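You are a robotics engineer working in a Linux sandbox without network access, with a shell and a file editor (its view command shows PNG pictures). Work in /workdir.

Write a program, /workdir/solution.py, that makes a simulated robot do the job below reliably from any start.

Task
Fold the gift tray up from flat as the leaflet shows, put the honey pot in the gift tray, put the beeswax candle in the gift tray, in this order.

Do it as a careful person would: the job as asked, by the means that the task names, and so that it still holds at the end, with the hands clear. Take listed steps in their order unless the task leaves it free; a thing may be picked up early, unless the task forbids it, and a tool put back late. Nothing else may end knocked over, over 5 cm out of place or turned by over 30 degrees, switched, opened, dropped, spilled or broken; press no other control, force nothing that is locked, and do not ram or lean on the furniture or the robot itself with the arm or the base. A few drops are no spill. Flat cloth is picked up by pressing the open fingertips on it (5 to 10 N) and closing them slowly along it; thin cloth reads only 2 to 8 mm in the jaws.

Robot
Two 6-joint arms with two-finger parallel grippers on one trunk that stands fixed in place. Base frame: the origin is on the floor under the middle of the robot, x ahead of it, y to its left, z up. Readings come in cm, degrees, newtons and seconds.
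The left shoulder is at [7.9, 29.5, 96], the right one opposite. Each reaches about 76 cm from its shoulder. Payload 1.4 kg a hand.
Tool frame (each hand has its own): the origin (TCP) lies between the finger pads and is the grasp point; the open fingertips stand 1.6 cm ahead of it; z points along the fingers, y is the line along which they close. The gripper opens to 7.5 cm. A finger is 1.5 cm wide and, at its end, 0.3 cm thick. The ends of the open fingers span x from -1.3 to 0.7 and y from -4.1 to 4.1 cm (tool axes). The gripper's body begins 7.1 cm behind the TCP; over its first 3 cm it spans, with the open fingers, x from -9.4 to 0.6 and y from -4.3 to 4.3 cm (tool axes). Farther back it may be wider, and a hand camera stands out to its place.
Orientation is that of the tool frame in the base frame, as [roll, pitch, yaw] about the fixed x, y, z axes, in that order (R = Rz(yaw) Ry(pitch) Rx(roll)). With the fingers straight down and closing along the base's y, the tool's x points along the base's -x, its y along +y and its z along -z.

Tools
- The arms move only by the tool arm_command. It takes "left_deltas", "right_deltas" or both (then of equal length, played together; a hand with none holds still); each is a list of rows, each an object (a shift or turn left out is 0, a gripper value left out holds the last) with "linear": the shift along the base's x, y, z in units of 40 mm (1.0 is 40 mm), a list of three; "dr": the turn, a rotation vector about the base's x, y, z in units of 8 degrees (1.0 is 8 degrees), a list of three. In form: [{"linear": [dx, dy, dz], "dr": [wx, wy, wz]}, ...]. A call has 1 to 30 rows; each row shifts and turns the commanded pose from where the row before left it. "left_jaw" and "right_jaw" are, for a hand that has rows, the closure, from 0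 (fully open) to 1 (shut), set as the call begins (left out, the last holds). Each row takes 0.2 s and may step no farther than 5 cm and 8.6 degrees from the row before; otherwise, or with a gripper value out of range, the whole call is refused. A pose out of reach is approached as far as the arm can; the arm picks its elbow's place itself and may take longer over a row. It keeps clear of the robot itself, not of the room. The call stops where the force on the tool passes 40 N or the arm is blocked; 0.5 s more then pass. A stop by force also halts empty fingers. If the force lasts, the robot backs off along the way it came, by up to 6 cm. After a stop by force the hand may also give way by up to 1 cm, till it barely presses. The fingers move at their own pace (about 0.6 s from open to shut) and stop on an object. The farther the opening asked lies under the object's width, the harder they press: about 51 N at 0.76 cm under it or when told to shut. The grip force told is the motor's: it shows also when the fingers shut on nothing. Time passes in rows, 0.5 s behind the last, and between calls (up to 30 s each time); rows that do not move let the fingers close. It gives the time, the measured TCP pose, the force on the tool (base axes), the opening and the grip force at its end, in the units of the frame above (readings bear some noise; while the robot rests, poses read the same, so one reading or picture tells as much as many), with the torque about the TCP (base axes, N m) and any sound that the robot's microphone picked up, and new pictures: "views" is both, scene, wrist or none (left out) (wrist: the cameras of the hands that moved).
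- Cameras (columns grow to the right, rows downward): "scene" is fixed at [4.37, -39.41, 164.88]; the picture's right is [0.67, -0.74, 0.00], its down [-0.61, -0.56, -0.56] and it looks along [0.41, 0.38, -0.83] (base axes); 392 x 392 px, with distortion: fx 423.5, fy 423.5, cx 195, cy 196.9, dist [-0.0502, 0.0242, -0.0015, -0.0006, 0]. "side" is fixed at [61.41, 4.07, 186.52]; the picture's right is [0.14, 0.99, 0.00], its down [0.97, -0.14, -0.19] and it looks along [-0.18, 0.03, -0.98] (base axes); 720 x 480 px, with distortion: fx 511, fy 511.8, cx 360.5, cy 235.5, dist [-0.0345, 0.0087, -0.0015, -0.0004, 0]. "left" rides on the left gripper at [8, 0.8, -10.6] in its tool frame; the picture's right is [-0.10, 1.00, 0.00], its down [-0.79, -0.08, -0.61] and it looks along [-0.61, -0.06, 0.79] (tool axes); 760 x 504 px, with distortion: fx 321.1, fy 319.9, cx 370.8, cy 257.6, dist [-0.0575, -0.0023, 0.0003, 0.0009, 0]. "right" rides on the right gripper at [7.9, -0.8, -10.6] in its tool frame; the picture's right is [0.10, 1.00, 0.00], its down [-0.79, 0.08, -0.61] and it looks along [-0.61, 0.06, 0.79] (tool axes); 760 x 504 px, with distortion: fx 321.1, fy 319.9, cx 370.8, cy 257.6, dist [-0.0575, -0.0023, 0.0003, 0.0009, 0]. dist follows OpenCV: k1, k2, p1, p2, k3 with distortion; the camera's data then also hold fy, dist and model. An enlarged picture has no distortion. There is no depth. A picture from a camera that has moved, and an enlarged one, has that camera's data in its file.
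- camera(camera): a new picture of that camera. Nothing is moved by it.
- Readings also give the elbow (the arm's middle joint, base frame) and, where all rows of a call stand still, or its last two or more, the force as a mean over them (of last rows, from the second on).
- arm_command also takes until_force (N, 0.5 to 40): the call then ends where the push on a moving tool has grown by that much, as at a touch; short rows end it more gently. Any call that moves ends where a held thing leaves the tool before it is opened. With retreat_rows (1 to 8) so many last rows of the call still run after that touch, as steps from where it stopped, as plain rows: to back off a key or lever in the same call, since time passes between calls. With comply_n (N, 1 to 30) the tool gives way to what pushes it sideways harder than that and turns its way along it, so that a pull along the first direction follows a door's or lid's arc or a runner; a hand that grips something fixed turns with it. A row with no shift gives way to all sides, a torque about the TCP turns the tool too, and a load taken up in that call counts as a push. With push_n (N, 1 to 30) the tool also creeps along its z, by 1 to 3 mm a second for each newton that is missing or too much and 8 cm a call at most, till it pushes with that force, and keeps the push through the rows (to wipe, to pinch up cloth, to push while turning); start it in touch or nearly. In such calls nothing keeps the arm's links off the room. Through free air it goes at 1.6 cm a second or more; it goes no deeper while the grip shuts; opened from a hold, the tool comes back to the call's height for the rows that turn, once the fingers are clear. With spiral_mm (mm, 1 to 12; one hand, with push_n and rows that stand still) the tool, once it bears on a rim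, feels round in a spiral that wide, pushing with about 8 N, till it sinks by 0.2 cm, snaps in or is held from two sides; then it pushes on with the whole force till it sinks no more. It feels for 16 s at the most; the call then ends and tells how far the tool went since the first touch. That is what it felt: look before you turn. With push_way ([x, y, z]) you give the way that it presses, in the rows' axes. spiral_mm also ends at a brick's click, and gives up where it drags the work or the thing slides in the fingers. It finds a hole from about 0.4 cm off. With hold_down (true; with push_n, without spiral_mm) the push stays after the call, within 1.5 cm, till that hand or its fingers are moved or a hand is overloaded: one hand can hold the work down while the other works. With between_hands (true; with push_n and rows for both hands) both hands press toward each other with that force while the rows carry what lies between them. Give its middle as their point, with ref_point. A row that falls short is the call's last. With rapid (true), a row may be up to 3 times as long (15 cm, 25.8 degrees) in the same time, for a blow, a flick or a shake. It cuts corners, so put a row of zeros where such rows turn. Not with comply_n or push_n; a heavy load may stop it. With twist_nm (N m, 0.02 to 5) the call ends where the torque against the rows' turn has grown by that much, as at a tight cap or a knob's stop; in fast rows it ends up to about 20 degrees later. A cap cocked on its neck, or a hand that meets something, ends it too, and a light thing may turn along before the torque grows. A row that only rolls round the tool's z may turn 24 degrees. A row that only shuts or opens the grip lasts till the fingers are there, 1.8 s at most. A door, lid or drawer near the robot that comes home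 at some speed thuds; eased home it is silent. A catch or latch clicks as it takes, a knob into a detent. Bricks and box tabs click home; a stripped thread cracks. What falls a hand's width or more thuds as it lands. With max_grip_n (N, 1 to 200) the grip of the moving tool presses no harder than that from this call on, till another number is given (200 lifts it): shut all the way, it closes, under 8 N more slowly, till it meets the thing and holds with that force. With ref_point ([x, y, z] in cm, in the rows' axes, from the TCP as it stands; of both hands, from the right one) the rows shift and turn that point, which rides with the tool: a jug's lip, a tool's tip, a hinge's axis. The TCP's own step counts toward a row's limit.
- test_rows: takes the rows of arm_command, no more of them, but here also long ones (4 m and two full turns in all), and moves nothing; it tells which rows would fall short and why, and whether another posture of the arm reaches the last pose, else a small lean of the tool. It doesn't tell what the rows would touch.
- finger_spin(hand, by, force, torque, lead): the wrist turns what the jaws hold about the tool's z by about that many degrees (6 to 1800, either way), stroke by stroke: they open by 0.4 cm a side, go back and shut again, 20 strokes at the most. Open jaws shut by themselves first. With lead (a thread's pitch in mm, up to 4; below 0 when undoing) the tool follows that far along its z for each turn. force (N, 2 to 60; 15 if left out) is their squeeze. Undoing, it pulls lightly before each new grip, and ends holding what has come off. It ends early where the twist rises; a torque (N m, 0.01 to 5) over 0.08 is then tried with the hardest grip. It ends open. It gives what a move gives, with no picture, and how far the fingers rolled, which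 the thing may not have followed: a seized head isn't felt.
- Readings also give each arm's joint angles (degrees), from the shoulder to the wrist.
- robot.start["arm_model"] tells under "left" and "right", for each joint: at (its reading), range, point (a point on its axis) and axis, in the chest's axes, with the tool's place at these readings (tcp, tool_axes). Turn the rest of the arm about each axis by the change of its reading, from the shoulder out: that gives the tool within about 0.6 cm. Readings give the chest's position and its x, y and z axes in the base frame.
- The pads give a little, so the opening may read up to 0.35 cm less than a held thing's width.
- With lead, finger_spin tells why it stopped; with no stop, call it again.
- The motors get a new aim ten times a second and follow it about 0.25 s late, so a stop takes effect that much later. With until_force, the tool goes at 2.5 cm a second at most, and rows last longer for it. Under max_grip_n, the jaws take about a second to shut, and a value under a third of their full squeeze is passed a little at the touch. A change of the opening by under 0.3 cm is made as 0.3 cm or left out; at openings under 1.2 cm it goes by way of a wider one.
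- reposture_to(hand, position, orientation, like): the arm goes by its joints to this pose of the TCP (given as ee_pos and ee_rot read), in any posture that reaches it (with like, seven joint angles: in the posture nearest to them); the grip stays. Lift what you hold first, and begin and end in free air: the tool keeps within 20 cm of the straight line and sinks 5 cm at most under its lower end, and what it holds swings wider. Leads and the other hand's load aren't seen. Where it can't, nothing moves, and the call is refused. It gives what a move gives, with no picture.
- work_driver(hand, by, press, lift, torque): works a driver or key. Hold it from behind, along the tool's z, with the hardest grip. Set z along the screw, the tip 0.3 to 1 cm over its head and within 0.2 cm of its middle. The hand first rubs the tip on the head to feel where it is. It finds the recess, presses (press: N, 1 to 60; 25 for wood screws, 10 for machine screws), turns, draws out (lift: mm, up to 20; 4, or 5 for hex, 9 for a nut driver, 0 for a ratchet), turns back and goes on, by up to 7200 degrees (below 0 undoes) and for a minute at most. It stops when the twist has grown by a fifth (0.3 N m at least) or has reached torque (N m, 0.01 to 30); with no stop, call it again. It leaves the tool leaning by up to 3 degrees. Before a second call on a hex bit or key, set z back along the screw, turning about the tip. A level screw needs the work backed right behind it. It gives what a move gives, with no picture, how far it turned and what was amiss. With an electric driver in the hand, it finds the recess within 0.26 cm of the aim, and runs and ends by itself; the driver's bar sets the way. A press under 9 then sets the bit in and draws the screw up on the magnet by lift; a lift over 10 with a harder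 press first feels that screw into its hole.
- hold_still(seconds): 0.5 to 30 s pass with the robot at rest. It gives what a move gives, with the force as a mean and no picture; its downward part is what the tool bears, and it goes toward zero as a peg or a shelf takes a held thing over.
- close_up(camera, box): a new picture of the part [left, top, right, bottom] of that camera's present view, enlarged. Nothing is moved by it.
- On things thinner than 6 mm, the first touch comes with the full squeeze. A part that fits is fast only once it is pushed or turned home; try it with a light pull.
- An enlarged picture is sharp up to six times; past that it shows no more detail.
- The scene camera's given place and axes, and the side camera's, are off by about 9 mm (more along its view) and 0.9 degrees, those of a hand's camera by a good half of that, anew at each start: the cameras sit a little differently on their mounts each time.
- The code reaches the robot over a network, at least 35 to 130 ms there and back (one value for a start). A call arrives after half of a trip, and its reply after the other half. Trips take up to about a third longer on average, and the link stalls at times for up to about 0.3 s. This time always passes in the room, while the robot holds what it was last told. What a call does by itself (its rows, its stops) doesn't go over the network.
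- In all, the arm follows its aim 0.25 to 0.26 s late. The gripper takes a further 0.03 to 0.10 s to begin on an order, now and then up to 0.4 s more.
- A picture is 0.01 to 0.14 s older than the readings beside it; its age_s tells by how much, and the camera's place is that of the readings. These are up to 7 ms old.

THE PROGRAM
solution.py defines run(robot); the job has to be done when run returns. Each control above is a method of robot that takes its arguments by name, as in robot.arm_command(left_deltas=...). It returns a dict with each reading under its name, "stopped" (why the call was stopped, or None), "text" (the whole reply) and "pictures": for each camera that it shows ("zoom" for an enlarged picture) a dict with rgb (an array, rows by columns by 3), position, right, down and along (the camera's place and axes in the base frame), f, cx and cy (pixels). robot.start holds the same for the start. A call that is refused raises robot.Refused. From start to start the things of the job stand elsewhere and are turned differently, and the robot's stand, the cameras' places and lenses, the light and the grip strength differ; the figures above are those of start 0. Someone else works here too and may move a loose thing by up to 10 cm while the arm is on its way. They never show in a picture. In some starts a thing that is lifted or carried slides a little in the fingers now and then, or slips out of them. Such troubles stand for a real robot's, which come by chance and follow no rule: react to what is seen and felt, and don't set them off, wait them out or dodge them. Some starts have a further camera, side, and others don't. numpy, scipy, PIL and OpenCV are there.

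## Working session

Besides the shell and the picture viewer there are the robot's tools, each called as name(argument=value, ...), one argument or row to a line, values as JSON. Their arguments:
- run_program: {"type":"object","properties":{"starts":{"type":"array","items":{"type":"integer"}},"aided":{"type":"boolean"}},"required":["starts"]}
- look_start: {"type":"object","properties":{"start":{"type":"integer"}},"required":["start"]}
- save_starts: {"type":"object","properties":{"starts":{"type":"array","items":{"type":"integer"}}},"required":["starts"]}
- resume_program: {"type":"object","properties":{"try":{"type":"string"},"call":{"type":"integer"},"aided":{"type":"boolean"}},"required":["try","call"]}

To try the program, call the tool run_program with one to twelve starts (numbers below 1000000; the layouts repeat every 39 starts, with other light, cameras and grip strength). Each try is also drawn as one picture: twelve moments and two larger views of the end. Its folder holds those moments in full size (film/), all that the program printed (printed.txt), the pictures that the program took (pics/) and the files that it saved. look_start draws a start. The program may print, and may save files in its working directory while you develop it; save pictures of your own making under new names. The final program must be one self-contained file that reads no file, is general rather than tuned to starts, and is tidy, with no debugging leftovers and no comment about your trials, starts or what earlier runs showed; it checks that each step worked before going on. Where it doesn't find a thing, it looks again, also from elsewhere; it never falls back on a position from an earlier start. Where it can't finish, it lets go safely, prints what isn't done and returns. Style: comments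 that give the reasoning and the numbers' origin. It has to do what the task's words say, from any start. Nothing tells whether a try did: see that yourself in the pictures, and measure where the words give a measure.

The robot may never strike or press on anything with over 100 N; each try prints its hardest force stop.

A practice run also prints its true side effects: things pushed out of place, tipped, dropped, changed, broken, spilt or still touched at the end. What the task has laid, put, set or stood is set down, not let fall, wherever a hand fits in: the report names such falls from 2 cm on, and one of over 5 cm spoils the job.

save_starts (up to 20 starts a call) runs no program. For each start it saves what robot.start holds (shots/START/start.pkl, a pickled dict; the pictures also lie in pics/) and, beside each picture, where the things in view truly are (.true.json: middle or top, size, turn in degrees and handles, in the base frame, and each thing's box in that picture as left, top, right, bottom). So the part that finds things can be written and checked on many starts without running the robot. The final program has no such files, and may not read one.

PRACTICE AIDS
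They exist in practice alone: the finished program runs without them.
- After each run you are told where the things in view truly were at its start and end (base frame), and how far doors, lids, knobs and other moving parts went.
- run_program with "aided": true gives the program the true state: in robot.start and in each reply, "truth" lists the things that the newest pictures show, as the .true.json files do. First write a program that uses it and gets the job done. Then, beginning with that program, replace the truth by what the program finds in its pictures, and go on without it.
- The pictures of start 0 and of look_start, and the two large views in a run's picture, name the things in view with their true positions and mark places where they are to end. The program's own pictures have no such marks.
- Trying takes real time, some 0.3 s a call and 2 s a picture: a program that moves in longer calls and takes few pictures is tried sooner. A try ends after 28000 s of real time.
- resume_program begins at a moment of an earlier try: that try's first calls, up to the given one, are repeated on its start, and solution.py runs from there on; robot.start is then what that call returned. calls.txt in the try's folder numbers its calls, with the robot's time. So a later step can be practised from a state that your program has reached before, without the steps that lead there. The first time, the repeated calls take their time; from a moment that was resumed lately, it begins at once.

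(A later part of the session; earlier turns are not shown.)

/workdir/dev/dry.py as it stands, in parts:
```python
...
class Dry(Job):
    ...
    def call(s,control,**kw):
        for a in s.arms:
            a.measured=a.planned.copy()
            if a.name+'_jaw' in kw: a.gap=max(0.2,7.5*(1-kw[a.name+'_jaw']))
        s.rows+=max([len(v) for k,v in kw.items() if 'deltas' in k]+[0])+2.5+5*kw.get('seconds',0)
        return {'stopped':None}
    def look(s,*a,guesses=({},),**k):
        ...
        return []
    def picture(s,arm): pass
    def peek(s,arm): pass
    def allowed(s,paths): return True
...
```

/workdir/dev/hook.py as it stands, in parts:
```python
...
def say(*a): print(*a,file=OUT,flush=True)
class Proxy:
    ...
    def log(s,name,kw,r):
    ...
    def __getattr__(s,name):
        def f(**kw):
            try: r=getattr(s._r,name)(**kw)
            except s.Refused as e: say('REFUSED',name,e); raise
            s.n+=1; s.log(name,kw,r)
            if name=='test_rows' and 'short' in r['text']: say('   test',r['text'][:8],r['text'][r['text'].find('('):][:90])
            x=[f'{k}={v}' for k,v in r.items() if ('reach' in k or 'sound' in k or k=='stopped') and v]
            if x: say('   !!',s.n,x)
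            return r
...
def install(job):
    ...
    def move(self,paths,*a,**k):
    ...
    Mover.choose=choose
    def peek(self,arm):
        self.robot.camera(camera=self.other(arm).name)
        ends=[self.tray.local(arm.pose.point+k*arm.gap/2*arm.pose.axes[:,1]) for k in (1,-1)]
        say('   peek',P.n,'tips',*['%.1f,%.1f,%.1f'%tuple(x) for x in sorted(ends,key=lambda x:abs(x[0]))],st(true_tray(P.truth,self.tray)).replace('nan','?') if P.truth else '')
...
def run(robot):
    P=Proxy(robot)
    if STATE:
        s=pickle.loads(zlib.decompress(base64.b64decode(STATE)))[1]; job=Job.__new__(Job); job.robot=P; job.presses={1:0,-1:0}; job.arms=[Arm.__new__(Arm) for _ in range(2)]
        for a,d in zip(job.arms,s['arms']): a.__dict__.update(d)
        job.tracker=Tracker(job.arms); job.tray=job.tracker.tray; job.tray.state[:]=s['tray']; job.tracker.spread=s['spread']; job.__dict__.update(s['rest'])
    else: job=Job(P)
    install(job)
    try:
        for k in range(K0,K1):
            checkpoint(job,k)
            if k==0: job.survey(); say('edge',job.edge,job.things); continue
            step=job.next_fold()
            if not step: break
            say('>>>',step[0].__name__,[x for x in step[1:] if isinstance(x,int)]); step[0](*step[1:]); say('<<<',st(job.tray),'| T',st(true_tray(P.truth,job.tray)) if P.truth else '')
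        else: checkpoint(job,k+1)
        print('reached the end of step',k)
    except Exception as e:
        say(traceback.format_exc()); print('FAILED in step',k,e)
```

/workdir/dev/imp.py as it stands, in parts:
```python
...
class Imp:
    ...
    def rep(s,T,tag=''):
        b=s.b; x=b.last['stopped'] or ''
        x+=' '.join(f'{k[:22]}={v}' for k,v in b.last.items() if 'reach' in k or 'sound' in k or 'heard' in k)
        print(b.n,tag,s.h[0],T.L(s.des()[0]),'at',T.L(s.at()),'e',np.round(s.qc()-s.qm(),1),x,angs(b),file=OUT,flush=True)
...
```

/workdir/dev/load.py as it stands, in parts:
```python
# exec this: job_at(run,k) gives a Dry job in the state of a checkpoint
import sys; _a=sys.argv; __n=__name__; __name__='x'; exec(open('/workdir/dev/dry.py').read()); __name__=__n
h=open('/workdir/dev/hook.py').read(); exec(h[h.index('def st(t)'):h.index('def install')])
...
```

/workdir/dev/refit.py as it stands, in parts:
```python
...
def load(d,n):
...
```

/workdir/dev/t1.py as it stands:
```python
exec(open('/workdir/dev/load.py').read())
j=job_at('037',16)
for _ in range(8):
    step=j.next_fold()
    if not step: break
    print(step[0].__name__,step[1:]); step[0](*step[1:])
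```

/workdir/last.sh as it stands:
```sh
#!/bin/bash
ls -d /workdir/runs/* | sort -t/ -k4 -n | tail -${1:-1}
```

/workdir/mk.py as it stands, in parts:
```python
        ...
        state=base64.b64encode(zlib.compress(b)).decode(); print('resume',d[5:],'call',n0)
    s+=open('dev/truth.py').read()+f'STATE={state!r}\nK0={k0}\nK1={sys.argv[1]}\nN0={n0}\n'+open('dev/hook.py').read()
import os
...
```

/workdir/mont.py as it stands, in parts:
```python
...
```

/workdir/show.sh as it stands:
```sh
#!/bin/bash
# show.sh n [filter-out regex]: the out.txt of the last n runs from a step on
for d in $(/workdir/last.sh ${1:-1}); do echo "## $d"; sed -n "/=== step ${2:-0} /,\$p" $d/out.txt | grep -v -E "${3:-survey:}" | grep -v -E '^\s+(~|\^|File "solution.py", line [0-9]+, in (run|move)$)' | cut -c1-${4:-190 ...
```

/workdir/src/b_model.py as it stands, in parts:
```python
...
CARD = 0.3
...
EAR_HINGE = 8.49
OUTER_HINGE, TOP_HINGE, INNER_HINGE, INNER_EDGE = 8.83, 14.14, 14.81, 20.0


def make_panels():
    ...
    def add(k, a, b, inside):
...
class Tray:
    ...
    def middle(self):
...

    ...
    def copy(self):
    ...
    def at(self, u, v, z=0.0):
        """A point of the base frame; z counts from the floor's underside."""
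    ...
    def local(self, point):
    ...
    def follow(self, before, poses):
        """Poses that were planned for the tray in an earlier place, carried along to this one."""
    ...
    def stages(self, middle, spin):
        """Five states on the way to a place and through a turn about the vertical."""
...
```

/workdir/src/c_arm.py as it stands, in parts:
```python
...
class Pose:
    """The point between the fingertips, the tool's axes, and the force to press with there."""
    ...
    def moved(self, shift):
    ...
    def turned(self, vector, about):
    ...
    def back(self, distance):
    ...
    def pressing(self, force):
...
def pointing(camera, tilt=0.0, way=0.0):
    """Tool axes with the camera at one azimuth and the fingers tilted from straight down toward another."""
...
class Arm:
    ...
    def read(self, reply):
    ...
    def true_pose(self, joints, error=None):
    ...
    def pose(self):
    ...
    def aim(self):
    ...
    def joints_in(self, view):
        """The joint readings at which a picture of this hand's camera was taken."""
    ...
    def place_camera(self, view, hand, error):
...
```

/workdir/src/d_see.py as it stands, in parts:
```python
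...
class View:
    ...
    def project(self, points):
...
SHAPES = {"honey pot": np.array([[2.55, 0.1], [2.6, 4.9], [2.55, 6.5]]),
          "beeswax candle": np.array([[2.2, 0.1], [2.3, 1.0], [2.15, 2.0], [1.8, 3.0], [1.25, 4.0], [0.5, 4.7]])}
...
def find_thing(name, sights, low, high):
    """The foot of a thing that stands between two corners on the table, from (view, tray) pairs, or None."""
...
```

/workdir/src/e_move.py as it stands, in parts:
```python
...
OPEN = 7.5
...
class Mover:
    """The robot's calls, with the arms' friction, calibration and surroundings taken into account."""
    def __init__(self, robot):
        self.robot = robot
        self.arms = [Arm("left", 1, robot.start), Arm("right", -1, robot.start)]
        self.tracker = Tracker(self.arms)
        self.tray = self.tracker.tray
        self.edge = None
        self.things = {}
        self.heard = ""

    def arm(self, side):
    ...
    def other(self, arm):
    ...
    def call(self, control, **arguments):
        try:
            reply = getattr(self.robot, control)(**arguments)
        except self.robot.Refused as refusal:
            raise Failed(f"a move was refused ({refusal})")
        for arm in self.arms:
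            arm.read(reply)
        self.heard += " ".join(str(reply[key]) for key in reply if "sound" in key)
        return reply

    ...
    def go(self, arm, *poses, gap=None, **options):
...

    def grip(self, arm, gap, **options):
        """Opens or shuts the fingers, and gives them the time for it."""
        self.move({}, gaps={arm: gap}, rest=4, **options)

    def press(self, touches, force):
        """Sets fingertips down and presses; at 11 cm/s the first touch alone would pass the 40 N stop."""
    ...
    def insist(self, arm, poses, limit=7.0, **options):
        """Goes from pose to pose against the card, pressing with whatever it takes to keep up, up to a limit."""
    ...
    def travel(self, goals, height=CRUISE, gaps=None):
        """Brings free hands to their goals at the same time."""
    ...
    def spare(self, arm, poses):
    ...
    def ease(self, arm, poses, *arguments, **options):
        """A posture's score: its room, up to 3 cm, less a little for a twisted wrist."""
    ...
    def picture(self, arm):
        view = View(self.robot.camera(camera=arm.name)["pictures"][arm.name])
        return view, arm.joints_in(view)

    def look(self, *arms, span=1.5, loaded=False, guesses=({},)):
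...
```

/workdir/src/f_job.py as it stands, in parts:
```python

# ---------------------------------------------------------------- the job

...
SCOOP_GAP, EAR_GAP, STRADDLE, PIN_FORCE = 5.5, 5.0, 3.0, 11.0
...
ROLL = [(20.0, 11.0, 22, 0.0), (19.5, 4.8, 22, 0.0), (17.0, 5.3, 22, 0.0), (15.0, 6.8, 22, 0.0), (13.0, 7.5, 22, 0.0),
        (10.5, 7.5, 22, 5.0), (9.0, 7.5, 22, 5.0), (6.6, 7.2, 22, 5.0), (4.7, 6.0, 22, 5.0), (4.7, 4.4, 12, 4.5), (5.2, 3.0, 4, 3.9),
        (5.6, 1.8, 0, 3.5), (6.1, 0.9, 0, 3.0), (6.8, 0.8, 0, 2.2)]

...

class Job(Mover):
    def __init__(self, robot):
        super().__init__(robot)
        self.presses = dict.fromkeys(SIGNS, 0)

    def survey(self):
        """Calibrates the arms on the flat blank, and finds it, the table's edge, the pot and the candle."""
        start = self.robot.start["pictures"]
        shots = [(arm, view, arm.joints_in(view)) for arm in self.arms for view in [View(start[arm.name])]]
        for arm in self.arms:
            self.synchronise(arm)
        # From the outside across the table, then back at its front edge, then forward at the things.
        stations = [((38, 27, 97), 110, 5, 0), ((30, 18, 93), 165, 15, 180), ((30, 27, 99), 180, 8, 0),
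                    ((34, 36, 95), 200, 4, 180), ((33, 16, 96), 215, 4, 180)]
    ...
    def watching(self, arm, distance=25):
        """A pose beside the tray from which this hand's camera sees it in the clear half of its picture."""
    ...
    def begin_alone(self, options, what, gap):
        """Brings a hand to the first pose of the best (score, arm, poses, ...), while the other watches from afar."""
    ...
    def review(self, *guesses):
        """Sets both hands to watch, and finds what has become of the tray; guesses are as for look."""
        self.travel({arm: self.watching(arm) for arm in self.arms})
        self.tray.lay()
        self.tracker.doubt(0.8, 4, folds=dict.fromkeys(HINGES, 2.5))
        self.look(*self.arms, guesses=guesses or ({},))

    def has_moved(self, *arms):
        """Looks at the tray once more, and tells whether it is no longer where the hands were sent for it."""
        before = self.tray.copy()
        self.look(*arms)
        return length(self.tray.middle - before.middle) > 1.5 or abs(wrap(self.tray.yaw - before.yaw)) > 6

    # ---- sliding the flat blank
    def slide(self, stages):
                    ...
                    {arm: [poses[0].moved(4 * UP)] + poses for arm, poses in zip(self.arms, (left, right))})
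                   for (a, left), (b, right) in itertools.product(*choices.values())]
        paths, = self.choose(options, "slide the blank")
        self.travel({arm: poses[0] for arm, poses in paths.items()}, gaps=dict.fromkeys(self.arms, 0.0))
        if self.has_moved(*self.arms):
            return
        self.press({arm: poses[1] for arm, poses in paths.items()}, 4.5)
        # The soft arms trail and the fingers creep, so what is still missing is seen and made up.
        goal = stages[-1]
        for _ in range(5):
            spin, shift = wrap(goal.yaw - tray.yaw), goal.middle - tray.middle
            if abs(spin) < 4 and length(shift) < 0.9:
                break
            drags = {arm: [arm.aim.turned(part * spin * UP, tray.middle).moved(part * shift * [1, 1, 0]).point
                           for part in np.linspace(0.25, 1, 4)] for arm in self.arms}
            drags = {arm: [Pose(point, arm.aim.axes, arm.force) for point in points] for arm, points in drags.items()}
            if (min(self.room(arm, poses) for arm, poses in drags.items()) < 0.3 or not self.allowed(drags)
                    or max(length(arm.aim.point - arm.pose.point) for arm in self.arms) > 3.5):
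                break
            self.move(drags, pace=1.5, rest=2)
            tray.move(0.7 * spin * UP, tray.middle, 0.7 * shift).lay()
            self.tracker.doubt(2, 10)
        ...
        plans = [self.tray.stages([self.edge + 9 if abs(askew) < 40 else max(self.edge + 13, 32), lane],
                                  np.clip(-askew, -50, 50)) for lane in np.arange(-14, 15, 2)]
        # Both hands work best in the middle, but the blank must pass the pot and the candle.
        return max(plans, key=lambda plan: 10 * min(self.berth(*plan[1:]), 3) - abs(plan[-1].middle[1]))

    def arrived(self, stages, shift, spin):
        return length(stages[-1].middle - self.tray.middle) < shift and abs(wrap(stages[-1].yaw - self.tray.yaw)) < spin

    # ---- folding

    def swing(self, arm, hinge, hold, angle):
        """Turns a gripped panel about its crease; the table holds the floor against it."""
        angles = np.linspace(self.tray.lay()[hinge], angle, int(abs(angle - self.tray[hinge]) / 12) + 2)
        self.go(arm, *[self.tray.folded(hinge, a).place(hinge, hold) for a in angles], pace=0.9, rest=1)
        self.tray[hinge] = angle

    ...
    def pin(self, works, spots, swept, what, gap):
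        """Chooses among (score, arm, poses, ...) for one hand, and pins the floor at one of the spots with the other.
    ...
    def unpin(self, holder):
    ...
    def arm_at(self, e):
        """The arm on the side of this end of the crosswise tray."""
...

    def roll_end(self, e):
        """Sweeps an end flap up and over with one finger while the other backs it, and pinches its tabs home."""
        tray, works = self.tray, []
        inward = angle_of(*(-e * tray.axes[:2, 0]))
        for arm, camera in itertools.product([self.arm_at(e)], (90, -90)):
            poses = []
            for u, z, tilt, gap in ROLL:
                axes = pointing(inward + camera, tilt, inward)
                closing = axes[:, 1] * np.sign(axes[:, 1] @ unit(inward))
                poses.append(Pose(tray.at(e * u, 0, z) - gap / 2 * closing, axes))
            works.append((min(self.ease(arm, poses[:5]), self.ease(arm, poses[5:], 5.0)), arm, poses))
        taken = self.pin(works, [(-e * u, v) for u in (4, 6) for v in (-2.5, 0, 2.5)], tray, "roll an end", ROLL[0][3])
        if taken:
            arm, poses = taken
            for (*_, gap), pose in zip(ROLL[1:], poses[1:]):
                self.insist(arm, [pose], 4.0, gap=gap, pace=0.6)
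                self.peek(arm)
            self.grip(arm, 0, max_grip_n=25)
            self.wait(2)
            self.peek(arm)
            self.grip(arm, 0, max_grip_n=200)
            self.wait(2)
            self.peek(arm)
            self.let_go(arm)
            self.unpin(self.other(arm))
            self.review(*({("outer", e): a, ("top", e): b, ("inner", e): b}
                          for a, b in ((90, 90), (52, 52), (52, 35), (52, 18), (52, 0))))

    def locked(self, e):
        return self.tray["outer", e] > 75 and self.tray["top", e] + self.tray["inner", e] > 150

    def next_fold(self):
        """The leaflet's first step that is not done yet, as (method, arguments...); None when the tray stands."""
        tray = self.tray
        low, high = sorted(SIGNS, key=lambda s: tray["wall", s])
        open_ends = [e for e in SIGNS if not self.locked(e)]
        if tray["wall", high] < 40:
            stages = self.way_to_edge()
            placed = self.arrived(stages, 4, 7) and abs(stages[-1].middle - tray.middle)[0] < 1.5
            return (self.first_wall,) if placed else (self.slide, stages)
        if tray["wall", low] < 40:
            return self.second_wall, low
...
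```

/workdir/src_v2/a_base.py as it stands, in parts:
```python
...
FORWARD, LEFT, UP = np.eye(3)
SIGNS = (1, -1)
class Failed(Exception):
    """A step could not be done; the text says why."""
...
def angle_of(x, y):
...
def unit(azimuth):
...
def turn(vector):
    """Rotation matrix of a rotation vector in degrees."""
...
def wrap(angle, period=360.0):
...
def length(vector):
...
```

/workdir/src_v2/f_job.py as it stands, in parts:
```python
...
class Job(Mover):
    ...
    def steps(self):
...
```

View /workdir/v.png

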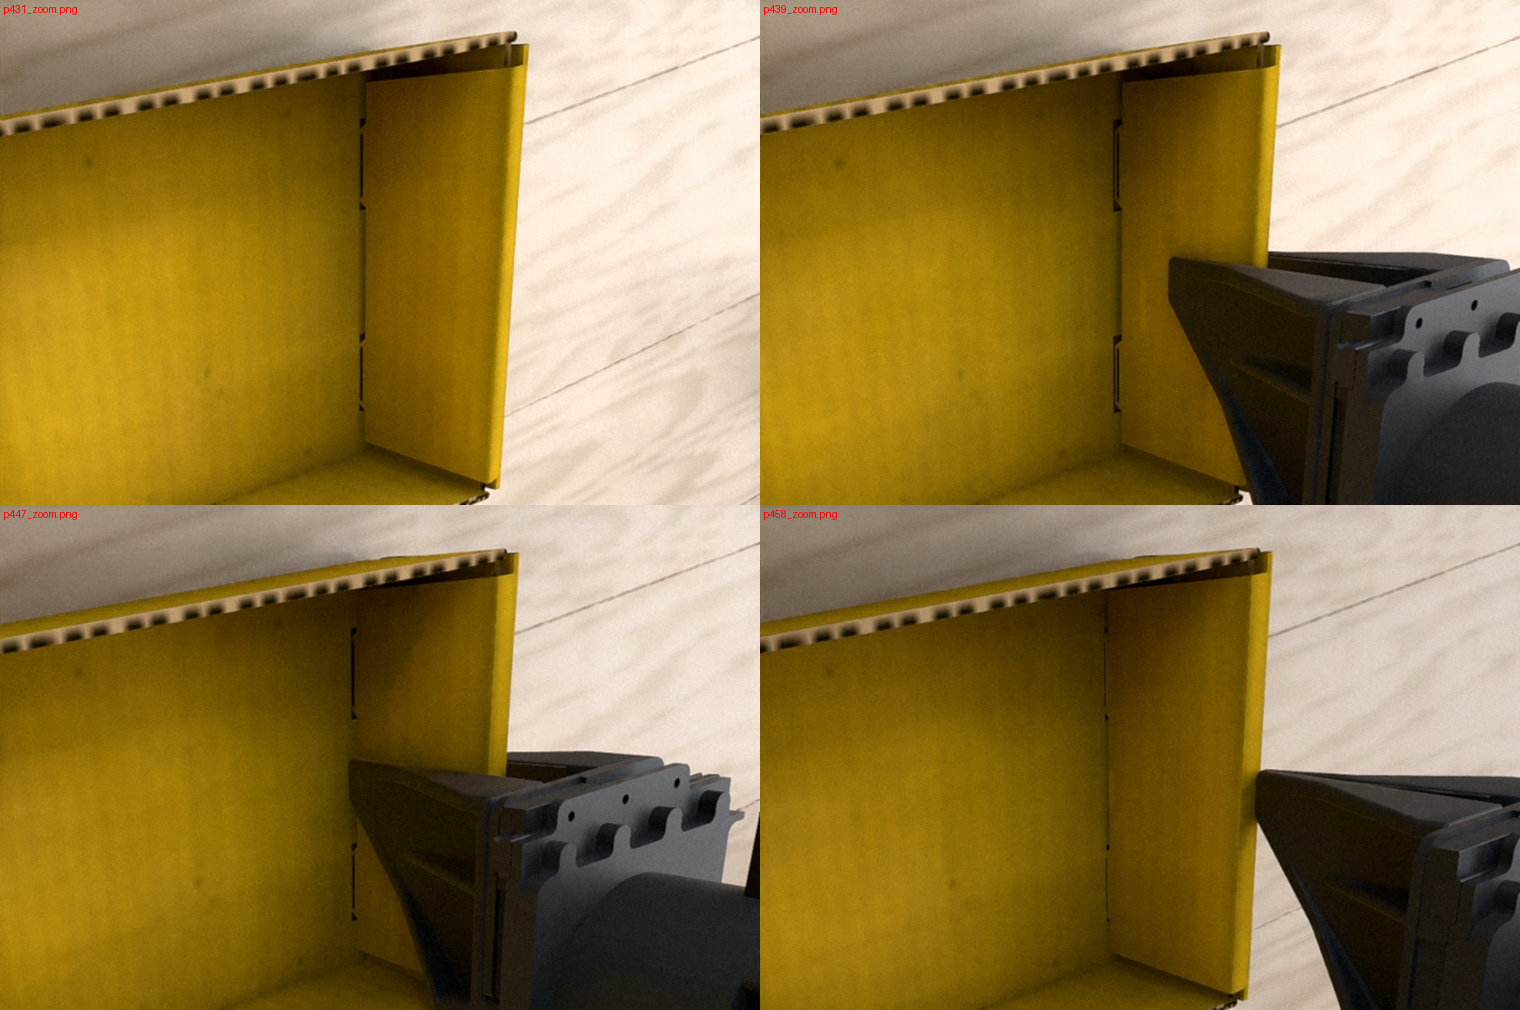

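```bash
cd /workdir && python3 - <<'E'
import pickle,glob
def many(f):
    with open(f,'rb') as h:
        while True:
            try: yield pickle.load(h)
            except EOFError: return
keys=set()
for d in sorted(glob.glob('runs/*')):
  try:
    for r in many(d+'/log.pkl'):
        new=set(r)-keys
        if new and keys: print(d,r['n'],[(k,str(r[k])[:80]) for k in new])
        keys|=new
  except Exception as e: pass
E
cat > dev/x3.py <<'E'

def seat(self):
    tray=self.tray; e=1; arm=self.arm_at(e); o=self.other(arm)
    def zoom():
        v,j=self.picture(o); o.place_camera(v,o.true_pose(j),o.error)
        px=v.project(np.array([tray.at(e*8.2,s*4.6,z) for s in SIGNS for z in (0,2)])); c=px.mean(0)
        self.robot.close_up(camera=o.name,box=[int(c[0]-60),int(c[1]-60),int(c[0]+60),int(c[1]+60)])
    inward = angle_of(*(-e * tray.axes[:2, 0]))
    axes=max((pointing(inward+c) for c in (90,-90)),key=lambda a:self.spare(arm,[Pose(tray.at(e*8.5,0,3),a)]))
    P=lambda z,u=8.5,v=0: Pose(tray.at(e*u,v,z),axes)
    self.travel({arm:P(8)},gaps={arm:0.0})
    self.press({arm:P(5.8,7.9)},10); self.peek(arm); zoom()
    for f in (18,24,29):
        self.go(arm,P(5.8,7.9).pressing(-f*UP),rest=2); say(self.robot.last['left_force']); self.peek(arm)
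    zoom()
    self.go(arm,arm.pose,P(9)); self.peek(arm)
    self.review()
Job.next_fold=lambda self:(seat,self)
E
X=x3 python3 mk.py 23 041 22
```

```text
runs/020_start18 3 [('left_mean force', '[-5.31, 1.63, -2.06]'), ('right_mean force', '[3.0, 0.68, -0.13]'), ("left joints allow a turn about the tool's z of", '[60.0, -190.0]'), ("right joints allow a turn about the tool's z of", '[190.0, -60.0]')]
runs/020_start18 4 [('taken', '')]
runs/021_start2 12 [('every row is in reach', '')]
runs/021_start24 28 [('left hand would fall short', 'row 1 (row 1: the arm would meet the other arm; short by 5.5 cm and 54.0 degrees'), ('right hand would fall short', 'row 1 (row 1: the arm would meet the other arm; short by 6.2 cm and 35.0 degrees')]
runs/021_start24 32 [('left hand out of reach, approached as far as the arm can', 'row 9 (row 9: the arm would meet the other arm; short by 0.1 cm and 4.0 degrees)'), ('right hand out of reach, approached as far as the arm can', 'row 9 (row 9: the arm would meet the other arm; short by 0.5 cm and 4.0 degrees)')]
runs/023_start3 52 [('stopped in row 6 (left hand)', 'the force on the tool passed its limit at 40 N (the readings are from after the '), ('stops so far', '1, the hardest at 40 N')]
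runs/029_start3 101 [('stopped in row 4 (left hand)', 'the force on the tool passed its limit at 40 N (the readings are from after the ')]
runs/037_start3 324 [('stopped in row 9 (left hand)', 'the arm was blocked (arm near the other arm); the commanded pose is now the meas')]
runs/040_start3 431 [('3.95 times; it has an f, cx and cy of its own', '')]
runs/041_start3 440 [('heard', 'click, click')]
resume 041_start3 call 463
```

resume_program(
  try="041_start3",
  call=463,
  aided=true,
)

```text
start 3: the program ran to its end; ended at 711 s after 19 calls; force stops 0; side effects: none; picture: runs/042_start3/film.png
truly, at the start (base frame, cm): gift tray middle [39.7, -2.0, 74.1], turned 68.0 degrees; honey pot middle [46.1, 36.5, 77.2], turned -99.0 degrees; gift tray inside top [39.3, -1.9, 74.3], turned 68.0 degrees; beeswax candle middle [44.3, -27.4, 76.7], turned -88.0 degrees; gift tray right back ear middle [36.1, 11.2, 74.1], turned to -0.0 degrees (shut 90.0, open 0.0); gift tray back wall middle [32.0, 1.0, 74.1], turned to -0.0 degrees (shut 90.0, open 0.0); gift tray right outer wall middle [43.9, 8.7, 74.1], turned to 0.0 degrees (shut 90.0, open 0.0); gift tray right wall top middle [45.0, 11.4, 74.1], turned to -0.0 degrees (shut 90.0, open 0.0); gift tray right inner wall middle [46.1, 14.2, 74.1], turned to -0.0 degrees (shut 90.0, open 0.0); gift tray right front ear middle [51.3, 5.1, 74.1], turned to -0.0 degrees (shut 90.0, open 0.0); gift tray left back ear middle [28.0, -9.2, 74.1], turned to 0.0 degrees (shut 90.0, open 0.0); gift tray front wall middle [47.4, -5.1, 74.1], turned to -0.0 degrees (shut 90.0, open 0.0); gift tray left outer wall middle [35.4, -12.7, 74.1], turned to 0.0 degrees (shut 90.0, open 0.0); gift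 tray left wall top middle [34.3, -15.5, 74.1], turned to -0.0 degrees (shut 90.0, open 0.0); gift tray left front ear middle [43.2, -15.2, 74.1], turned to -0.0 degrees (shut 90.0, open 0.0); gift tray left inner wall middle [33.2, -18.2, 74.1], turned to -0.0 degrees (shut 90.0, open 0.0)
truly, at the end (base frame, cm): gift tray middle [33.8, -1.2, 74.1], turned 85.0 degrees; honey pot middle [46.1, 36.5, 77.2], turned -99.0 degrees; gift tray inside top [33.4, -1.1, 74.3], turned 85.0 degrees; beeswax candle middle [44.3, -27.4, 76.7], turned -88.0 degrees; gift tray left inner wall middle [32.3, -17.2, 78.7], turned to 1.2 degrees (shut 90.0, open 0.0); gift tray right wall top middle [34.5, 7.3, 79.4], turned to 93.4 degrees (shut 90.0, open 0.0); gift tray left wall top middle [32.5, -14.8, 77.1], turned to 1.1 degrees (shut 90.0, open 0.0); gift tray right outer wall middle [34.6, 7.7, 76.8], turned to 89.5 degrees (shut 90.0, open 0.0); gift tray right back ear middle [31.3, 7.6, 76.7], turned to 89.5 degrees (shut 90.0, open 0.0); gift tray right inner wall middle [34.5, 7.0, 76.8], turned to 85.8 degrees (shut 90.0, open 0.0); gift tray left back ear middle [29.7, -9.7, 76.7], turned to 81.5 degrees (shut 90.0, open 0.0); gift tray left front ear middle [36.2, -10.1, 76.7], turned to 84.7 degrees (shut 90.0, open 0.0); gift tray left outer wall middle [32.8, -12.2, 75.5], turned to 30.9 degrees (shut 90.0, open 0.0); gift tray right front ear middle [37.8, 7.0, 76.7], turned to 89.5 degrees (shut 90.0, open 0.0); gift tray back wall middle [28.0, -0.6, 76.8], turned to 88.2 degrees (shut 90.0, open 0.0); gift tray front wall middle [39.5, -1.7, 76.8], turned to 88.3 degrees (shut 90.0, open 0.0)
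truly, parts that move: gift tray right back ear turns from 90 (shut) to 0 (open) degrees: -0 at the start, -0 to 90 on the way, 89.5 at the end; gift tray back wall turns from 90 (shut) to 0 (open) degrees: -0 at the start, -0 to 88.2 on the way, 88.2 at the end; gift tray right outer wall turns from 90 (shut) to 0 (open) degrees: 0 at the start, 0 to 90.5 on the way, 89.5 at the end; gift tray right wall top turns from 90 (shut) to 0 (open) degrees: -0 at the start, -0 to 94.7 on the way, 93.4 at the end; gift tray right inner wall turns from 90 (shut) to 0 (open) degrees: -0 at the start, -0 to 109.9 on the way, 85.8 at the end; gift tray right front ear turns from 90 (shut) to 0 (open) degrees: -0 at the start, -0 to 90 on the way, 89.5 at the end; gift tray left back ear turns from 90 (shut) to 0 (open) degrees: 0 at the start, 0 to 81.5 on the way, 81.5 at the end; gift tray front wall turns from 90 (shut) to 0 (open) degrees: -0 at the start, -0 to 88.3 on the way, 88.3 at the end
reached the end of step 22
```

```bash
cd /workdir && ./show.sh 1 22 'withdraw|review:|let_go|press:|pin:| fit[0-9]+ |swing|take:|set_wall:|raise_end:|begin_al' 170 | tail -n 30; python3 mont.py 42 2 1 'p*_zoom'
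```

```text
## /workdir/runs/042_start3
=== step 22 call 463 t691
>>> seat []
464 t694 seat:1577 l 35.7,7.9,8.0 off -0.5,-0.0,-0.0 1° gap 0.0
   peek 467 tips 7.9,0.1,5.5 7.9,0.1,5.5 (33.8,-1.2,0.0) y85.0 W88/88 E90/82/?/85 O90/82/97/31/1/1
470 t701 seat:1580 l 35.6,7.3,5.8 off -0.1,0.0,-0.6 1° gap 0.0 F [  0.   0. -18.]
[1.2, -0.6, 19.6]
   peek 471 tips 7.9,0.1,5.2 7.9,0.1,5.2 (33.8,-1.2,0.0) y85.0 W88/88 E90/82/90/85 O90/94/87/31/1/1
472 t704 seat:1580 l 35.6,7.3,5.8 off -0.1,0.1,-0.6 1° gap 0.0 F [  0.   0. -24.]
[-0.2, 0.4, 25.1]
   peek 473 tips 8.0,0.1,5.2 8.0,0.1,5.2 (33.8,-1.2,0.0) y85.0 W88/88 E90/82/90/85 O90/94/86/31/1/1
474 t706 seat:1580 l 35.6,7.3,5.8 off -0.3,0.1,-0.8 1° gap 0.0 F [  0.   0. -29.]
[-0.6, 1.2, 29.6]
   peek 475 tips 8.0,0.3,5.0 8.0,0.3,5.0 (33.8,-1.2,0.0) y85.0 W88/88 E90/82/90/85 O90/95/86/31/1/1
478 t708 seat:1582 l 35.7,7.9,9.0 off -0.1,-0.1,-0.3 1° gap 0.0
   peek 479 tips 8.4,0.1,8.7 8.4,0.1,8.7 (33.8,-1.2,0.0) y85.0 W88/88 E90/82/90/85 O90/93/86/31/1/1
<<< (35.1,-0.6,0.0) y85.8 W88/86 E83/85/83/84 O90/90/90/31/0/1 | T (33.8,-1.2,0.0) y85.0 W88/88 E90/82/90/85 O90/93/86/31/1/1
=== step 23 call 482 t711
(1520, 505)
```

```bash
cd /workdir && python3 - <<'E'
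import numpy as np
np.set_printoptions(precision=0,suppress=True,linewidth=200)
L=np.load('layouts.npy')
for r in L:
    k,e,dx,y,yaw,px,py,cx,cy=r[:9]
    print(int(k),'e%.0f'%e,'pot(%.0f,%.0f) d%.0f'%(e+px,py,np.hypot(e+px-6,py-30)),'candle(%.0f,%.0f) d%.0f'%(e+cx,cy,np.hypot(e+cx-6,cy+30)),r[9:], end=' | ' if k%2==0 else '\n')
E
python3 -c "
import json;print([ (t['name'],{k:v for k,v in t.items() if k not in('name','box')}) for t in json.load(open('/workdir/shots/3/pics/000_scene.true.json')) if 'tray' not in t['name'] or 'inside' in t['name']])" 2>&1 | cut -c1-1500; ls shots/3 shots/3/pics
```

```text
0 e29 pot(50,48) d47 candle(48,-14) d45 [62. 17.] | 1 e22 pot(44,29) d38 candle(44,-34) d39 [63. -3.]
2 e14 pot(45,44) d42 candle(41,-26) d35 [70.  9.] | 3 e22 pot(46,36) d41 candle(44,-27) d38 [64.  5.]
4 e23 pot(48,34) d42 candle(45,-27) d39 [60.  4.] | 5 e19 pot(40,36) d34 candle(40,-23) d35 [59.  6.]
6 e32 pot(59,44) d55 candle(61,-13) d57 [57. 16.] | 7 e23 pot(51,44) d47 candle(45,-20) d40 [64. 12.]
8 e28 pot(52,38) d47 candle(51,-25) d45 [63.  7.] | 9 e24 pot(50,38) d45 candle(46,-30) d40 [68.  4.]
10 e28 pot(55,31) d49 candle(49,-35) d43 [66. -2.] | 11 e27 pot(49,35) d44 candle(53,-29) d47 [64.  3.]
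12 e27 pot(49,31) d43 candle(56,-29) d50 [60.  1.] | 13 e28 pot(55,48) d52 candle(49,-15) d45 [63. 16.]
14 e21 pot(45,48) d43 candle(43,-19) d39 [68. 14.] | 15 e29 pot(55,45) d52 candle(54,-18) d49 [63. 14.]
16 e18 pot(44,40) d39 candle(42,-23) d36 [62.  8.] | 17 e28 pot(53,38) d48 candle(48,-18) d44 [56. 10.]
18 e33 pot(54,23) d49 candle(55,-38) d50 [61. -8.] | 19 e17 pot(41,34) d36 candle(45,-34) d39 [68.  0.]
20 e22 pot(45,34) d39 candle(48,-23) d43 [56.  6.] | 21 e23 pot(48,39) d43 candle(46,-28) d40 [67.  6.]
22 e24 pot(44,33) d38 candle(45,-29) d39 [62.  2.] | 23 e16 pot(43,40) d39 candle(45,-24) d40 [64.  8.]
24 e34 pot(59,32) d53 candle(56,-30) d50 [62.  1.] | 25 e17 pot(42,36) d36 candle(39,-29) d33 [65.  3.]
26 e19 pot(44,38) d39 candle(42,-25) d36 [63.  7.] | 27 e24 pot(44,44) d40 candle(45,-18) d41 [62. 13.]
28 e32 pot(59,44) d55 candle(54,-13) d51 [57. 15.] | 29 e34 pot(55,39) d49 candle(60,-22) d54 [61.  8.]
30 e28 pot(53,24) d48 candle(52,-37) d47 [62. -7.] | 31 e34 pot(57,34) d51 candle(60,-28) d54 [62.  3.]
32 e24 pot(45,37) d40 candle(50,-27) d44 [64.  5.] | 33 e25 pot(45,43) d41 candle(47,-23) d42 [66. 10.]
34 e33 pot(54,38) d49 candle(59,-22) d54 [60.  8.] | 35 e28 pot(55,29) d49 candle(54,-31) d48 [60. -1.]
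36 e22 pot(48,26) d43 candle(44,-37) d38 [63. -5.] | 37 e28 pot(50,31) d44 candle(53,-34) d47 [65. -1.]
38 e28 pot(50,33) d44 candle(52,-35) d46 [68. -1.] | Traceback (most recent call last):
  File "<string>", line 2, in <module>
    import json;print([ (t['name'],{k:v for k,v in t.items() if k not in('name','box')}) for t in json.load(open('/workdir/shots/3/pics/000_scene.true.json')) if 'tray' not in t['name'] or 'inside' in t['name']])
                                                                                                                                                                                ~^^^^^^^^
TypeError: string indices must be integers, not 'str'
shots/3:
pics
start.pkl

shots/3/pics:
000_left.json
000_left.png
000_left.true.json
000_right.json
000_right.png
000_right.true.json
000_scene.json
000_scene.png
000_scene.true.json
000_side.json
000_side.png
000_side.true.json
```

```bash
cd /workdir && python3 - <<'E'
p='src/f_job.py'; s=open(p).read()
s=s.replace("# ---------------------------------------------------------------- the job","# ---------------------------------------------------------------- folding")
s=s.replace('''class Job(Mover):
    def __init__(self, robot):
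        super().__init__(robot)
        self.presses = dict.fromkeys(SIGNS, 0)

''','''class Folder(Mover):
    """The leaflet's steps. Each one looks before it touches the tray, and looks again at what it has done."""

    def __init__(self, robot):
        super().__init__(robot)
        self.presses = dict.fromkeys(SIGNS, 0)
        self.clicked = set()

''')
s=s.replace('''        self.look(*self.arms, guesses=guesses or ({},))
''','''        self.notice(self.look(*self.arms, guesses=guesses or ({},)))
''')
s=s.replace('''        self.look(*arms)
        return length(self.tray.middle - before.middle) > 1.5 or abs(wrap(self.tray.yaw - before.yaw)) > 6
''','''        self.look(*arms)
        return length(self.tray.middle - before.middle) > 1.5 or abs(wrap(self.tray.yaw - before.yaw)) > 6
''')
s=s.replace('''        goal = stages[-1]
        for _ in range(5):
            spin, shift = wrap(goal.yaw - tray.yaw), goal.middle - tray.middle
            if abs(spin) < 4 and length(shift) < 0.9:
                break
''','''        goal, spots = stages[-1], {arm: tray.local(arm.pose.point) for arm in self.arms}
        for _ in range(5):
            spin, shift = wrap(goal.yaw - tray.yaw), goal.middle - tray.middle
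            creep = max(length(tray.local(arm.pose.point) - spot) for arm, spot in spots.items())
            if abs(spin) < 4 and length(shift) < 0.9 or creep > 3:
                break
''')
a=s.index("    def roll_end"); b=s.index("    def next_fold")
s=s[:a]+'''    def roll_end(self, e):
        """Sweeps an end flap up and over with one finger while the other backs it, and seats its tabs."""
        tray, arm, works = self.tray, self.arm_at(e), []
        inward = angle_of(*(-e * tray.axes[:2, 0]))
        for camera in (90, -90):
            poses = []
            for u, z, tilt, gap in ROLL:
                axes = pointing(inward + camera, tilt, inward)
                closing = axes[:, 1] * np.sign(axes[:, 1] @ unit(inward))
                poses.append(Pose(tray.at(e * u, 0, z) - gap / 2 * closing, axes))
            works.append((min(self.ease(arm, poses[:5]), self.ease(arm, poses[5:], 5.0)), arm, poses))
        taken = self.pin(works, [(-e * u, v) for u in (4, 6) for v in (-2.5, 0, 2.5)], tray, "roll an end", 0)
        if taken:
            self.heard = ""
            for (*_, gap), pose in zip(ROLL[1:], taken[1][1:]):
                self.insist(arm, [pose], 4.0, gap=gap, pace=0.6)
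            self.seat_tabs(arm, e)
            self.unpin(self.other(arm))
            if "click" in self.heard:
                self.clicked.add(e)
                self.travel({self.other(arm): self.watching(self.other(arm))})
                self.level_top(arm, e)
            self.review(*({("outer", e): a, ("top", e): b, ("inner", e): c}
                          for a, b, c in ((90, 90, 90), (52, 54, 36), (52, 45, 10), (52, 18, 3), (32, 0, 0))))

    def seat_tabs(self, arm, e):
        """Pinches the rolled end shut and draws its inner wall down, which puts the tabs into their slots."""
        low, high, clear = (Pose(self.tray.at(e * EAR_HINGE, 0, z), arm.aim.axes) for z in (0.8, 3.2, 9.0))
        # The tabs scrape over the floor for their last 2 cm, and jam unless they are pushed from low down.
        self.go(arm, low, gap=0, rest=4)
        self.grip(arm, STRADDLE)
        self.go(arm, high)
        # Lightly shut fingers slip on the outer wall and take the inner one down with them.
        self.grip(arm, 0, 6)
        self.go(arm, high.moved(-UP).pressing(-10 * UP), rest=2)
        self.go(arm, arm.pose)
        self.grip(arm, STRADDLE)
        self.go(arm, clear, pace=1.5)

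    def level_top(self, arm, e):
        """Presses the strip on top of a rolled end level, since its creases' friction leaves it 10 degrees short."""
        # Turned by 40 degrees, the shut fingertips span the strip with half a cm to spare on either side.
        touches = [Pose(self.tray.at(e * (EAR_HINGE - 0.3), 0, END_HEIGHT), turn(spin * UP) @ arm.aim.axes)
                   for spin in (40, -40)]
        touch = max(touches, key=lambda pose: self.ease(arm, [pose]))
        self.go(arm, touch.moved(2.5 * UP), gap=0, pace=1.5)
        self.press({arm: touch}, 17)
        self.go(arm, arm.pose, touch.moved(3 * UP))

    def locked(self, e):
        return e in self.clicked and self.tray["outer", e] > 75

'''+s[b:]
s=s.replace('''(4.7, 4.4, 12, 4.5), (5.2, 3.0, 4, 3.9),
        (5.6, 1.8, 0, 3.5), (6.1, 0.9, 0, 3.0), (6.8, 0.8, 0, 2.2)]''','''
        (4.7, 4.4, 12, 4.5), (5.2, 3.0, 4, 3.9), (5.6, 1.8, 0, 3.5), (6.1, 0.9, 0, 3.0), (6.8, 0.8, 0, 2.2)]''').replace("(4.7, 6.0, 22, 5.0), \n","(4.7, 6.0, 22, 5.0),\n")
s=s.replace("    # ---- folding\n","    # ---- the creases\n")
open(p,'w').write(s)

p='src/b_model.py'; s=open(p).read()
s=s.replace("OUTER_HINGE, TOP_HINGE, INNER_HINGE, INNER_EDGE = 8.83, 14.14, 14.81, 20.0\n","OUTER_HINGE, TOP_HINGE, INNER_HINGE, INNER_EDGE = 8.83, 14.14, 14.81, 20.0\nEND_HEIGHT = TOP_HINGE - OUTER_HINGE + CARD\n")
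open(p,'w').write(s)

p='src/e_move.py'; s=open(p).read()
s=s.replace('''        self.heard += " ".join(str(reply[key]) for key in reply if "sound" in key)''','''        self.heard += str(reply.get("heard", ""))''')
s=s.replace('''    def grip(self, arm, gap, **options):
        """Opens or shuts the fingers, and gives them the time for it."""
        self.move({}, gaps={arm: gap}, rest=4, **options)
''','''    def grip(self, arm, gap, force=200):
        """Opens or shuts the fingers, and gives them the time for it; a force of 200 means no limit."""
        self.move({}, gaps={arm: gap}, rest=4, max_grip_n=force)
''')
s=s.replace('''        return view, arm.joints_in(view)
''','''        joints = arm.joints_in(view)
        arm.place_camera(view, arm.true_pose(joints), arm.error)
        return view, joints

    def notice(self, views, reach=13):
        """Looks for the things on the table round where they last stood. Returns the names of those seen."""
        found = {name: find_thing(name, [(view, self.tray) for view in views], foot - reach, foot + reach)
                 for name, foot in self.things.items() if name not in self.placed}
        found = {name: foot for name, foot in found.items() if foot is not None}
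        self.things.update(found)
        return list(found)
''')
s=s.replace('''        self.things = {}
''','''        self.things, self.placed = {}, []
''')
open(p,'w').write(s)

open('src/g_fill.py','w').write('''

# ---------------------------------------------------------------- filling the tray

# Each thing is gripped at this height: the pot at its middle, the domed candle where it is widest.
GRIP_HEIGHT = {"honey pot": 3.0, "beeswax candle": 1.4}
# The two stand this far from the middle of the tray, whose inside is 16 cm long.
SPOT = 3.6
LOW, OVER_THE_WALL = 1.8, END_HEIGHT + 2.4


def width_of(name):
    return 2 * SHAPES[name][:, 0].max()


class Job(Folder):
    def ways_in(self, name):
        """(score, arm, poses) to pick a thing up, carry it low to the tray, lift it over the wall and set it down."""
        tray, foot, ways = self.tray, self.things[name], []
        arm = self.arm(foot[1] - tray.middle[1])
        spot = max((tray.at(u, 0, CARD) for u in (-SPOT, SPOT)),
                   key=lambda spot: sum(length(spot - self.things[other]) for other in self.placed) - length(spot - foot) / 10)
        outside = [point for point in np.linspace(foot, spot, 40) if (abs(tray.local(point)[:2]) > [14, 11]).any()]
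        beside = [foot, *outside][-1]
        # The fingers lean only about their closing line, so that the pads lie flat on the thing's sides.
        for camera, tilt in itertools.product(range(0, 360, 20), (0, 12, 24)):
            grasp = Pose(foot + GRIP_HEIGHT[name] * UP, pointing(camera, tilt, camera + 180)).back(-0.7)
            pick = [grasp.back(9.5), grasp]
            a = self.ease(arm, pick, OPEN, tray, name)
            for spin in range(-100, 101, 20) if a > 0 else ():
                carry = [grasp.turned(part * spin * UP, foot).moved(place - foot + lift * UP) for part, place, lift in (
                    (0, foot, LOW), (0.5, (foot + beside) / 2, LOW), (1, beside, LOW), (1, beside, OVER_THE_WALL),
                    (1, spot, OVER_THE_WALL - CARD), (1, spot, 0))]
                b = self.ease(arm, carry[1:], width_of(name) + 1.6, tray, name)
                ways.append((min(a, b) + (a + b) / 10 - tilt / 100 - abs(spin) / 500 if b > 0 else b, arm, pick + carry))
        return ways

    def put_in(self, name):
        """Stands the pot or the candle in the tray."""
        tray, planned, width = self.tray, self.things[name], width_of(name)
        arm, poses = self.begin_alone(self.ways_in(name), f"put the {name} in the tray", OPEN)
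        if name not in self.notice([self.picture(arm)[0]]):
            raise Failed(f"the {name} was not seen")
        shift = self.things[name] - planned
        if length(shift) > 2.5:
            return
        hover, grasp, lifted = (pose.moved(shift) for pose in poses[:3])
        self.go(arm, hover, grasp.back(1.5), pace=1.2)
        self.go(arm, grasp, pace=0.4, rest=1)
        self.grip(arm, 0, 20)
        self.check_grip(arm, name)
        self.go(arm, lifted, pace=0.6)
        self.go(arm, *poses[3:5], pace=1.5)
        self.check_grip(arm, name)
        before = tray.copy()
        self.look(self.other(arm))
        rise, over, down = tray.follow(before, poses[5:])
        self.go(arm, rise, over, down.moved(2 * UP), rest=1)
        self.check_grip(arm, name)
        # Going 3 mm too far makes sure that the floor bears the thing before the fingers open.
        self.go(arm, down.moved(-0.3 * UP), pace=0.3, rest=2)
        self.check_grip(arm, name)
        self.things[name] = self.things[name] + (down.point - grasp.point) * [1, 1, 0]
        self.placed.append(name)
        self.grip(arm, width + 1.6)
        self.go(arm, over)
        self.review()

    def check_grip(self, arm, name):
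        if abs(arm.gap - width_of(name)) > 0.8:
            raise Failed(f"the {name} is not in the fingers")

    def next_step(self):
        if len(self.things) < len(SHAPES):
            return (self.survey,)
        return self.next_fold() or next(((self.put_in, name) for name in SHAPES if name not in self.placed), None)
''')
p='dev/hook.py'; s=open(p).read()
s=s.replace("job.presses={1:0,-1:0};","job.presses={1:0,-1:0}; job.clicked=set(); job.placed=[];")
s=s.replace("step=job.next_fold()","step=job.next_step()").replace("'sound' in k","'heard' in k").replace("if isinstance(x,int)]); step","if isinstance(x,(int,str))]); step")
s=s.replace("    def peek(self,arm):","""    notice0=Mover.notice
    def notice(self,*a,**k):
        t=time.time(); r=notice0(self,*a,**k); T={t['name']:t['centre'] for t in P.truth or []}
        say('   notice',*[f"{n[0]}{'' if n in r else '?'} {f[:2]} T{T.get(n)}" for n,f in self.things.items()],'%.1fs'%(time.time()-t)); return r
    Mover.notice=notice
    def peek(self,arm):""")
open(p,'w').write(s)
p='dev/dry.py'; s=open(p).read()
s=s.replace("j.next_fold()","j.next_step()").replace("    def picture(s,arm): pass\n","    def picture(s,arm): return None,None\n    def notice(s,*a,**k): return list(s.things)\n    def check_grip(s,*a): pass\n").replace("        return {'stopped':None}","        s.heard+='click'\n        return {'stopped':None}")
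open(p,'w').write(s)
E
sed -i 's/next_fold/next_step/' dev/t1.py; sed -i "s/job_at('037',16)/job_at('038',20)/" dev/t1.py; python3 dev/t1.py && python3 mk.py 30 038 20
```

```text
(35.0,-0.1,0.0) y85.5 W86/86 E84/86/85/83 O30/3/2/32/1/2
roll_end (1,)
    roll an end 276 1.2 [] l [35.6  7.8 74.8] cam176 tilt0 way0 r [35.2 -6.4 74.7] cam131 tilt28 way0
roll_end (-1,)
    roll an end 235 0.9 [] r [34.4 -8.  74.8] cam176 tilt0 way0 l [33.5  3.9 74.6] cam-176 tilt28 way-45
put_in ('honey pot',)
    put the honey pot in the tray 374 3.3 [] l [35.3  3.5 76.6] cam80 tilt0 way0 r [ 34.  -20.5 103.6] cam167 tilt32 way86
put_in ('beeswax candle',)
    put the beeswax candle in the tray 385 2.7 [] r [34.8 -3.4 75.1] cam-100 tilt24 way80 l [ 34.   20.4 103.6] cam-167 tilt32 way-86
resume 038_start3 call 384
```

resume_program(
  try="038_start3",
  call=384,
  aided=true,
)

```text
start 3: the program ran to its end; ended at 658 s after 32 calls; force stops 0; side effects: none; picture: runs/043_start3/film.png
truly, at the start (base frame, cm): gift tray middle [39.7, -2.0, 74.1], turned 68.0 degrees; honey pot middle [46.1, 36.5, 77.2], turned -99.0 degrees; gift tray inside top [39.3, -1.9, 74.3], turned 68.0 degrees; beeswax candle middle [44.3, -27.4, 76.7], turned -88.0 degrees; gift tray right back ear middle [36.1, 11.2, 74.1], turned to -0.0 degrees (shut 90.0, open 0.0); gift tray back wall middle [32.0, 1.0, 74.1], turned to -0.0 degrees (shut 90.0, open 0.0); gift tray right outer wall middle [43.9, 8.7, 74.1], turned to 0.0 degrees (shut 90.0, open 0.0); gift tray right wall top middle [45.0, 11.4, 74.1], turned to -0.0 degrees (shut 90.0, open 0.0); gift tray right inner wall middle [46.1, 14.2, 74.1], turned to -0.0 degrees (shut 90.0, open 0.0); gift tray right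 front ear middle [51.3, 5.1, 74.1], turned to -0.0 degrees (shut 90.0, open 0.0); gift tray left back ear middle [28.0, -9.2, 74.1], turned to 0.0 degrees (shut 90.0, open 0.0); gift tray front wall middle [47.4, -5.1, 74.1], turned to -0.0 degrees (shut 90.0, open 0.0); gift tray left outer wall middle [35.4, -12.7, 74.1], turned to 0.0 degrees (shut 90.0, open 0.0); gift tray left wall top middle [34.3, -15.5, 74.1], turned to -0.0 degrees (shut 90.0, open 0.0); gift tray left front ear middle [43.2, -15.2, 74.1], turned to -0.0 degrees (shut 90.0, open 0.0); gift tray left inner wall middle [33.2, -18.2, 74.1], turned to -0.0 degrees (shut 90.0, open 0.0)
truly, at the end (base frame, cm): gift tray middle [33.8, -0.5, 74.1], turned 84.0 degrees; honey pot middle [46.1, 36.5, 77.2], turned -99.0 degrees; gift tray inside top [33.4, -0.5, 74.3], turned 84.0 degrees; beeswax candle middle [44.3, -27.4, 76.7], turned -88.0 degrees; gift tray left inner wall middle [32.3, -16.5, 78.8], turned to 1.2 degrees (shut 90.0, open 0.0); gift tray right inner wall middle [34.7, 8.9, 79.6], turned to 58.9 degrees (shut 90.0, open 0.0); gift tray right wall top middle [35.0, 11.4, 78.6], turned to 54.4 degrees (shut 90.0, open 0.0); gift tray left wall top middle [32.5, -14.1, 77.1], turned to 1.2 degrees (shut 90.0, open 0.0); gift tray right back ear middle [31.3, 8.4, 76.8], turned to 86.1 degrees (shut 90.0, open 0.0); gift tray left back ear middle [29.6, -9.0, 76.8], turned to 81.7 degrees (shut 90.0, open 0.0); gift tray left front ear middle [36.3, -9.5, 76.8], turned to 84.9 degrees (shut 90.0, open 0.0); gift tray right outer wall middle [34.8, 9.9, 76.2], turned to 51.6 degrees (shut 90.0, open 0.0); gift tray left outer wall middle [32.7, -11.6, 75.6], turned to 31.8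 degrees (shut 90.0, open 0.0); gift tray right front ear middle [38.0, 7.8, 76.8], turned to 85.5 degrees (shut 90.0, open 0.0); gift tray back wall middle [28.0, 0.0, 76.8], turned to 86.0 degrees (shut 90.0, open 0.0); gift tray front wall middle [39.6, -1.1, 76.8], turned to 86.3 degrees (shut 90.0, open 0.0)
truly, parts that move: gift tray right back ear turns from 90 (shut) to 0 (open) degrees: -0 at the start, -0 to 90.3 on the way, 86.1 at the end; gift tray back wall turns from 90 (shut) to 0 (open) degrees: -0 at the start, -0 to 86.1 on the way, 86 at the end; gift tray right outer wall turns from 90 (shut) to 0 (open) degrees: 0 at the start, 0 to 90.5 on the way, 51.6 at the end; gift tray right wall top turns from 90 (shut) to 0 (open) degrees: -0 at the start, -0 to 99 on the way, 54.4 at the end; gift tray right inner wall turns from 90 (shut) to 0 (open) degrees: -0 at the start, -0 to 111.2 on the way, 58.9 at the end; gift tray right front ear turns from 90 (shut) to 0 (open) degrees: -0 at the start, -0 to 90.2 on the way, 85.5 at the end; gift tray left back ear turns from 90 (shut) to 0 (open) degrees: 0 at the start, 0 to 84.9 on the way, 81.7 at the end; gift tray front wall turns from 90 (shut) to 0 (open) degrees: -0 at the start, -0 to 88 on the way, 86.3 at the end
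FAILED in step 20 'centre'
```

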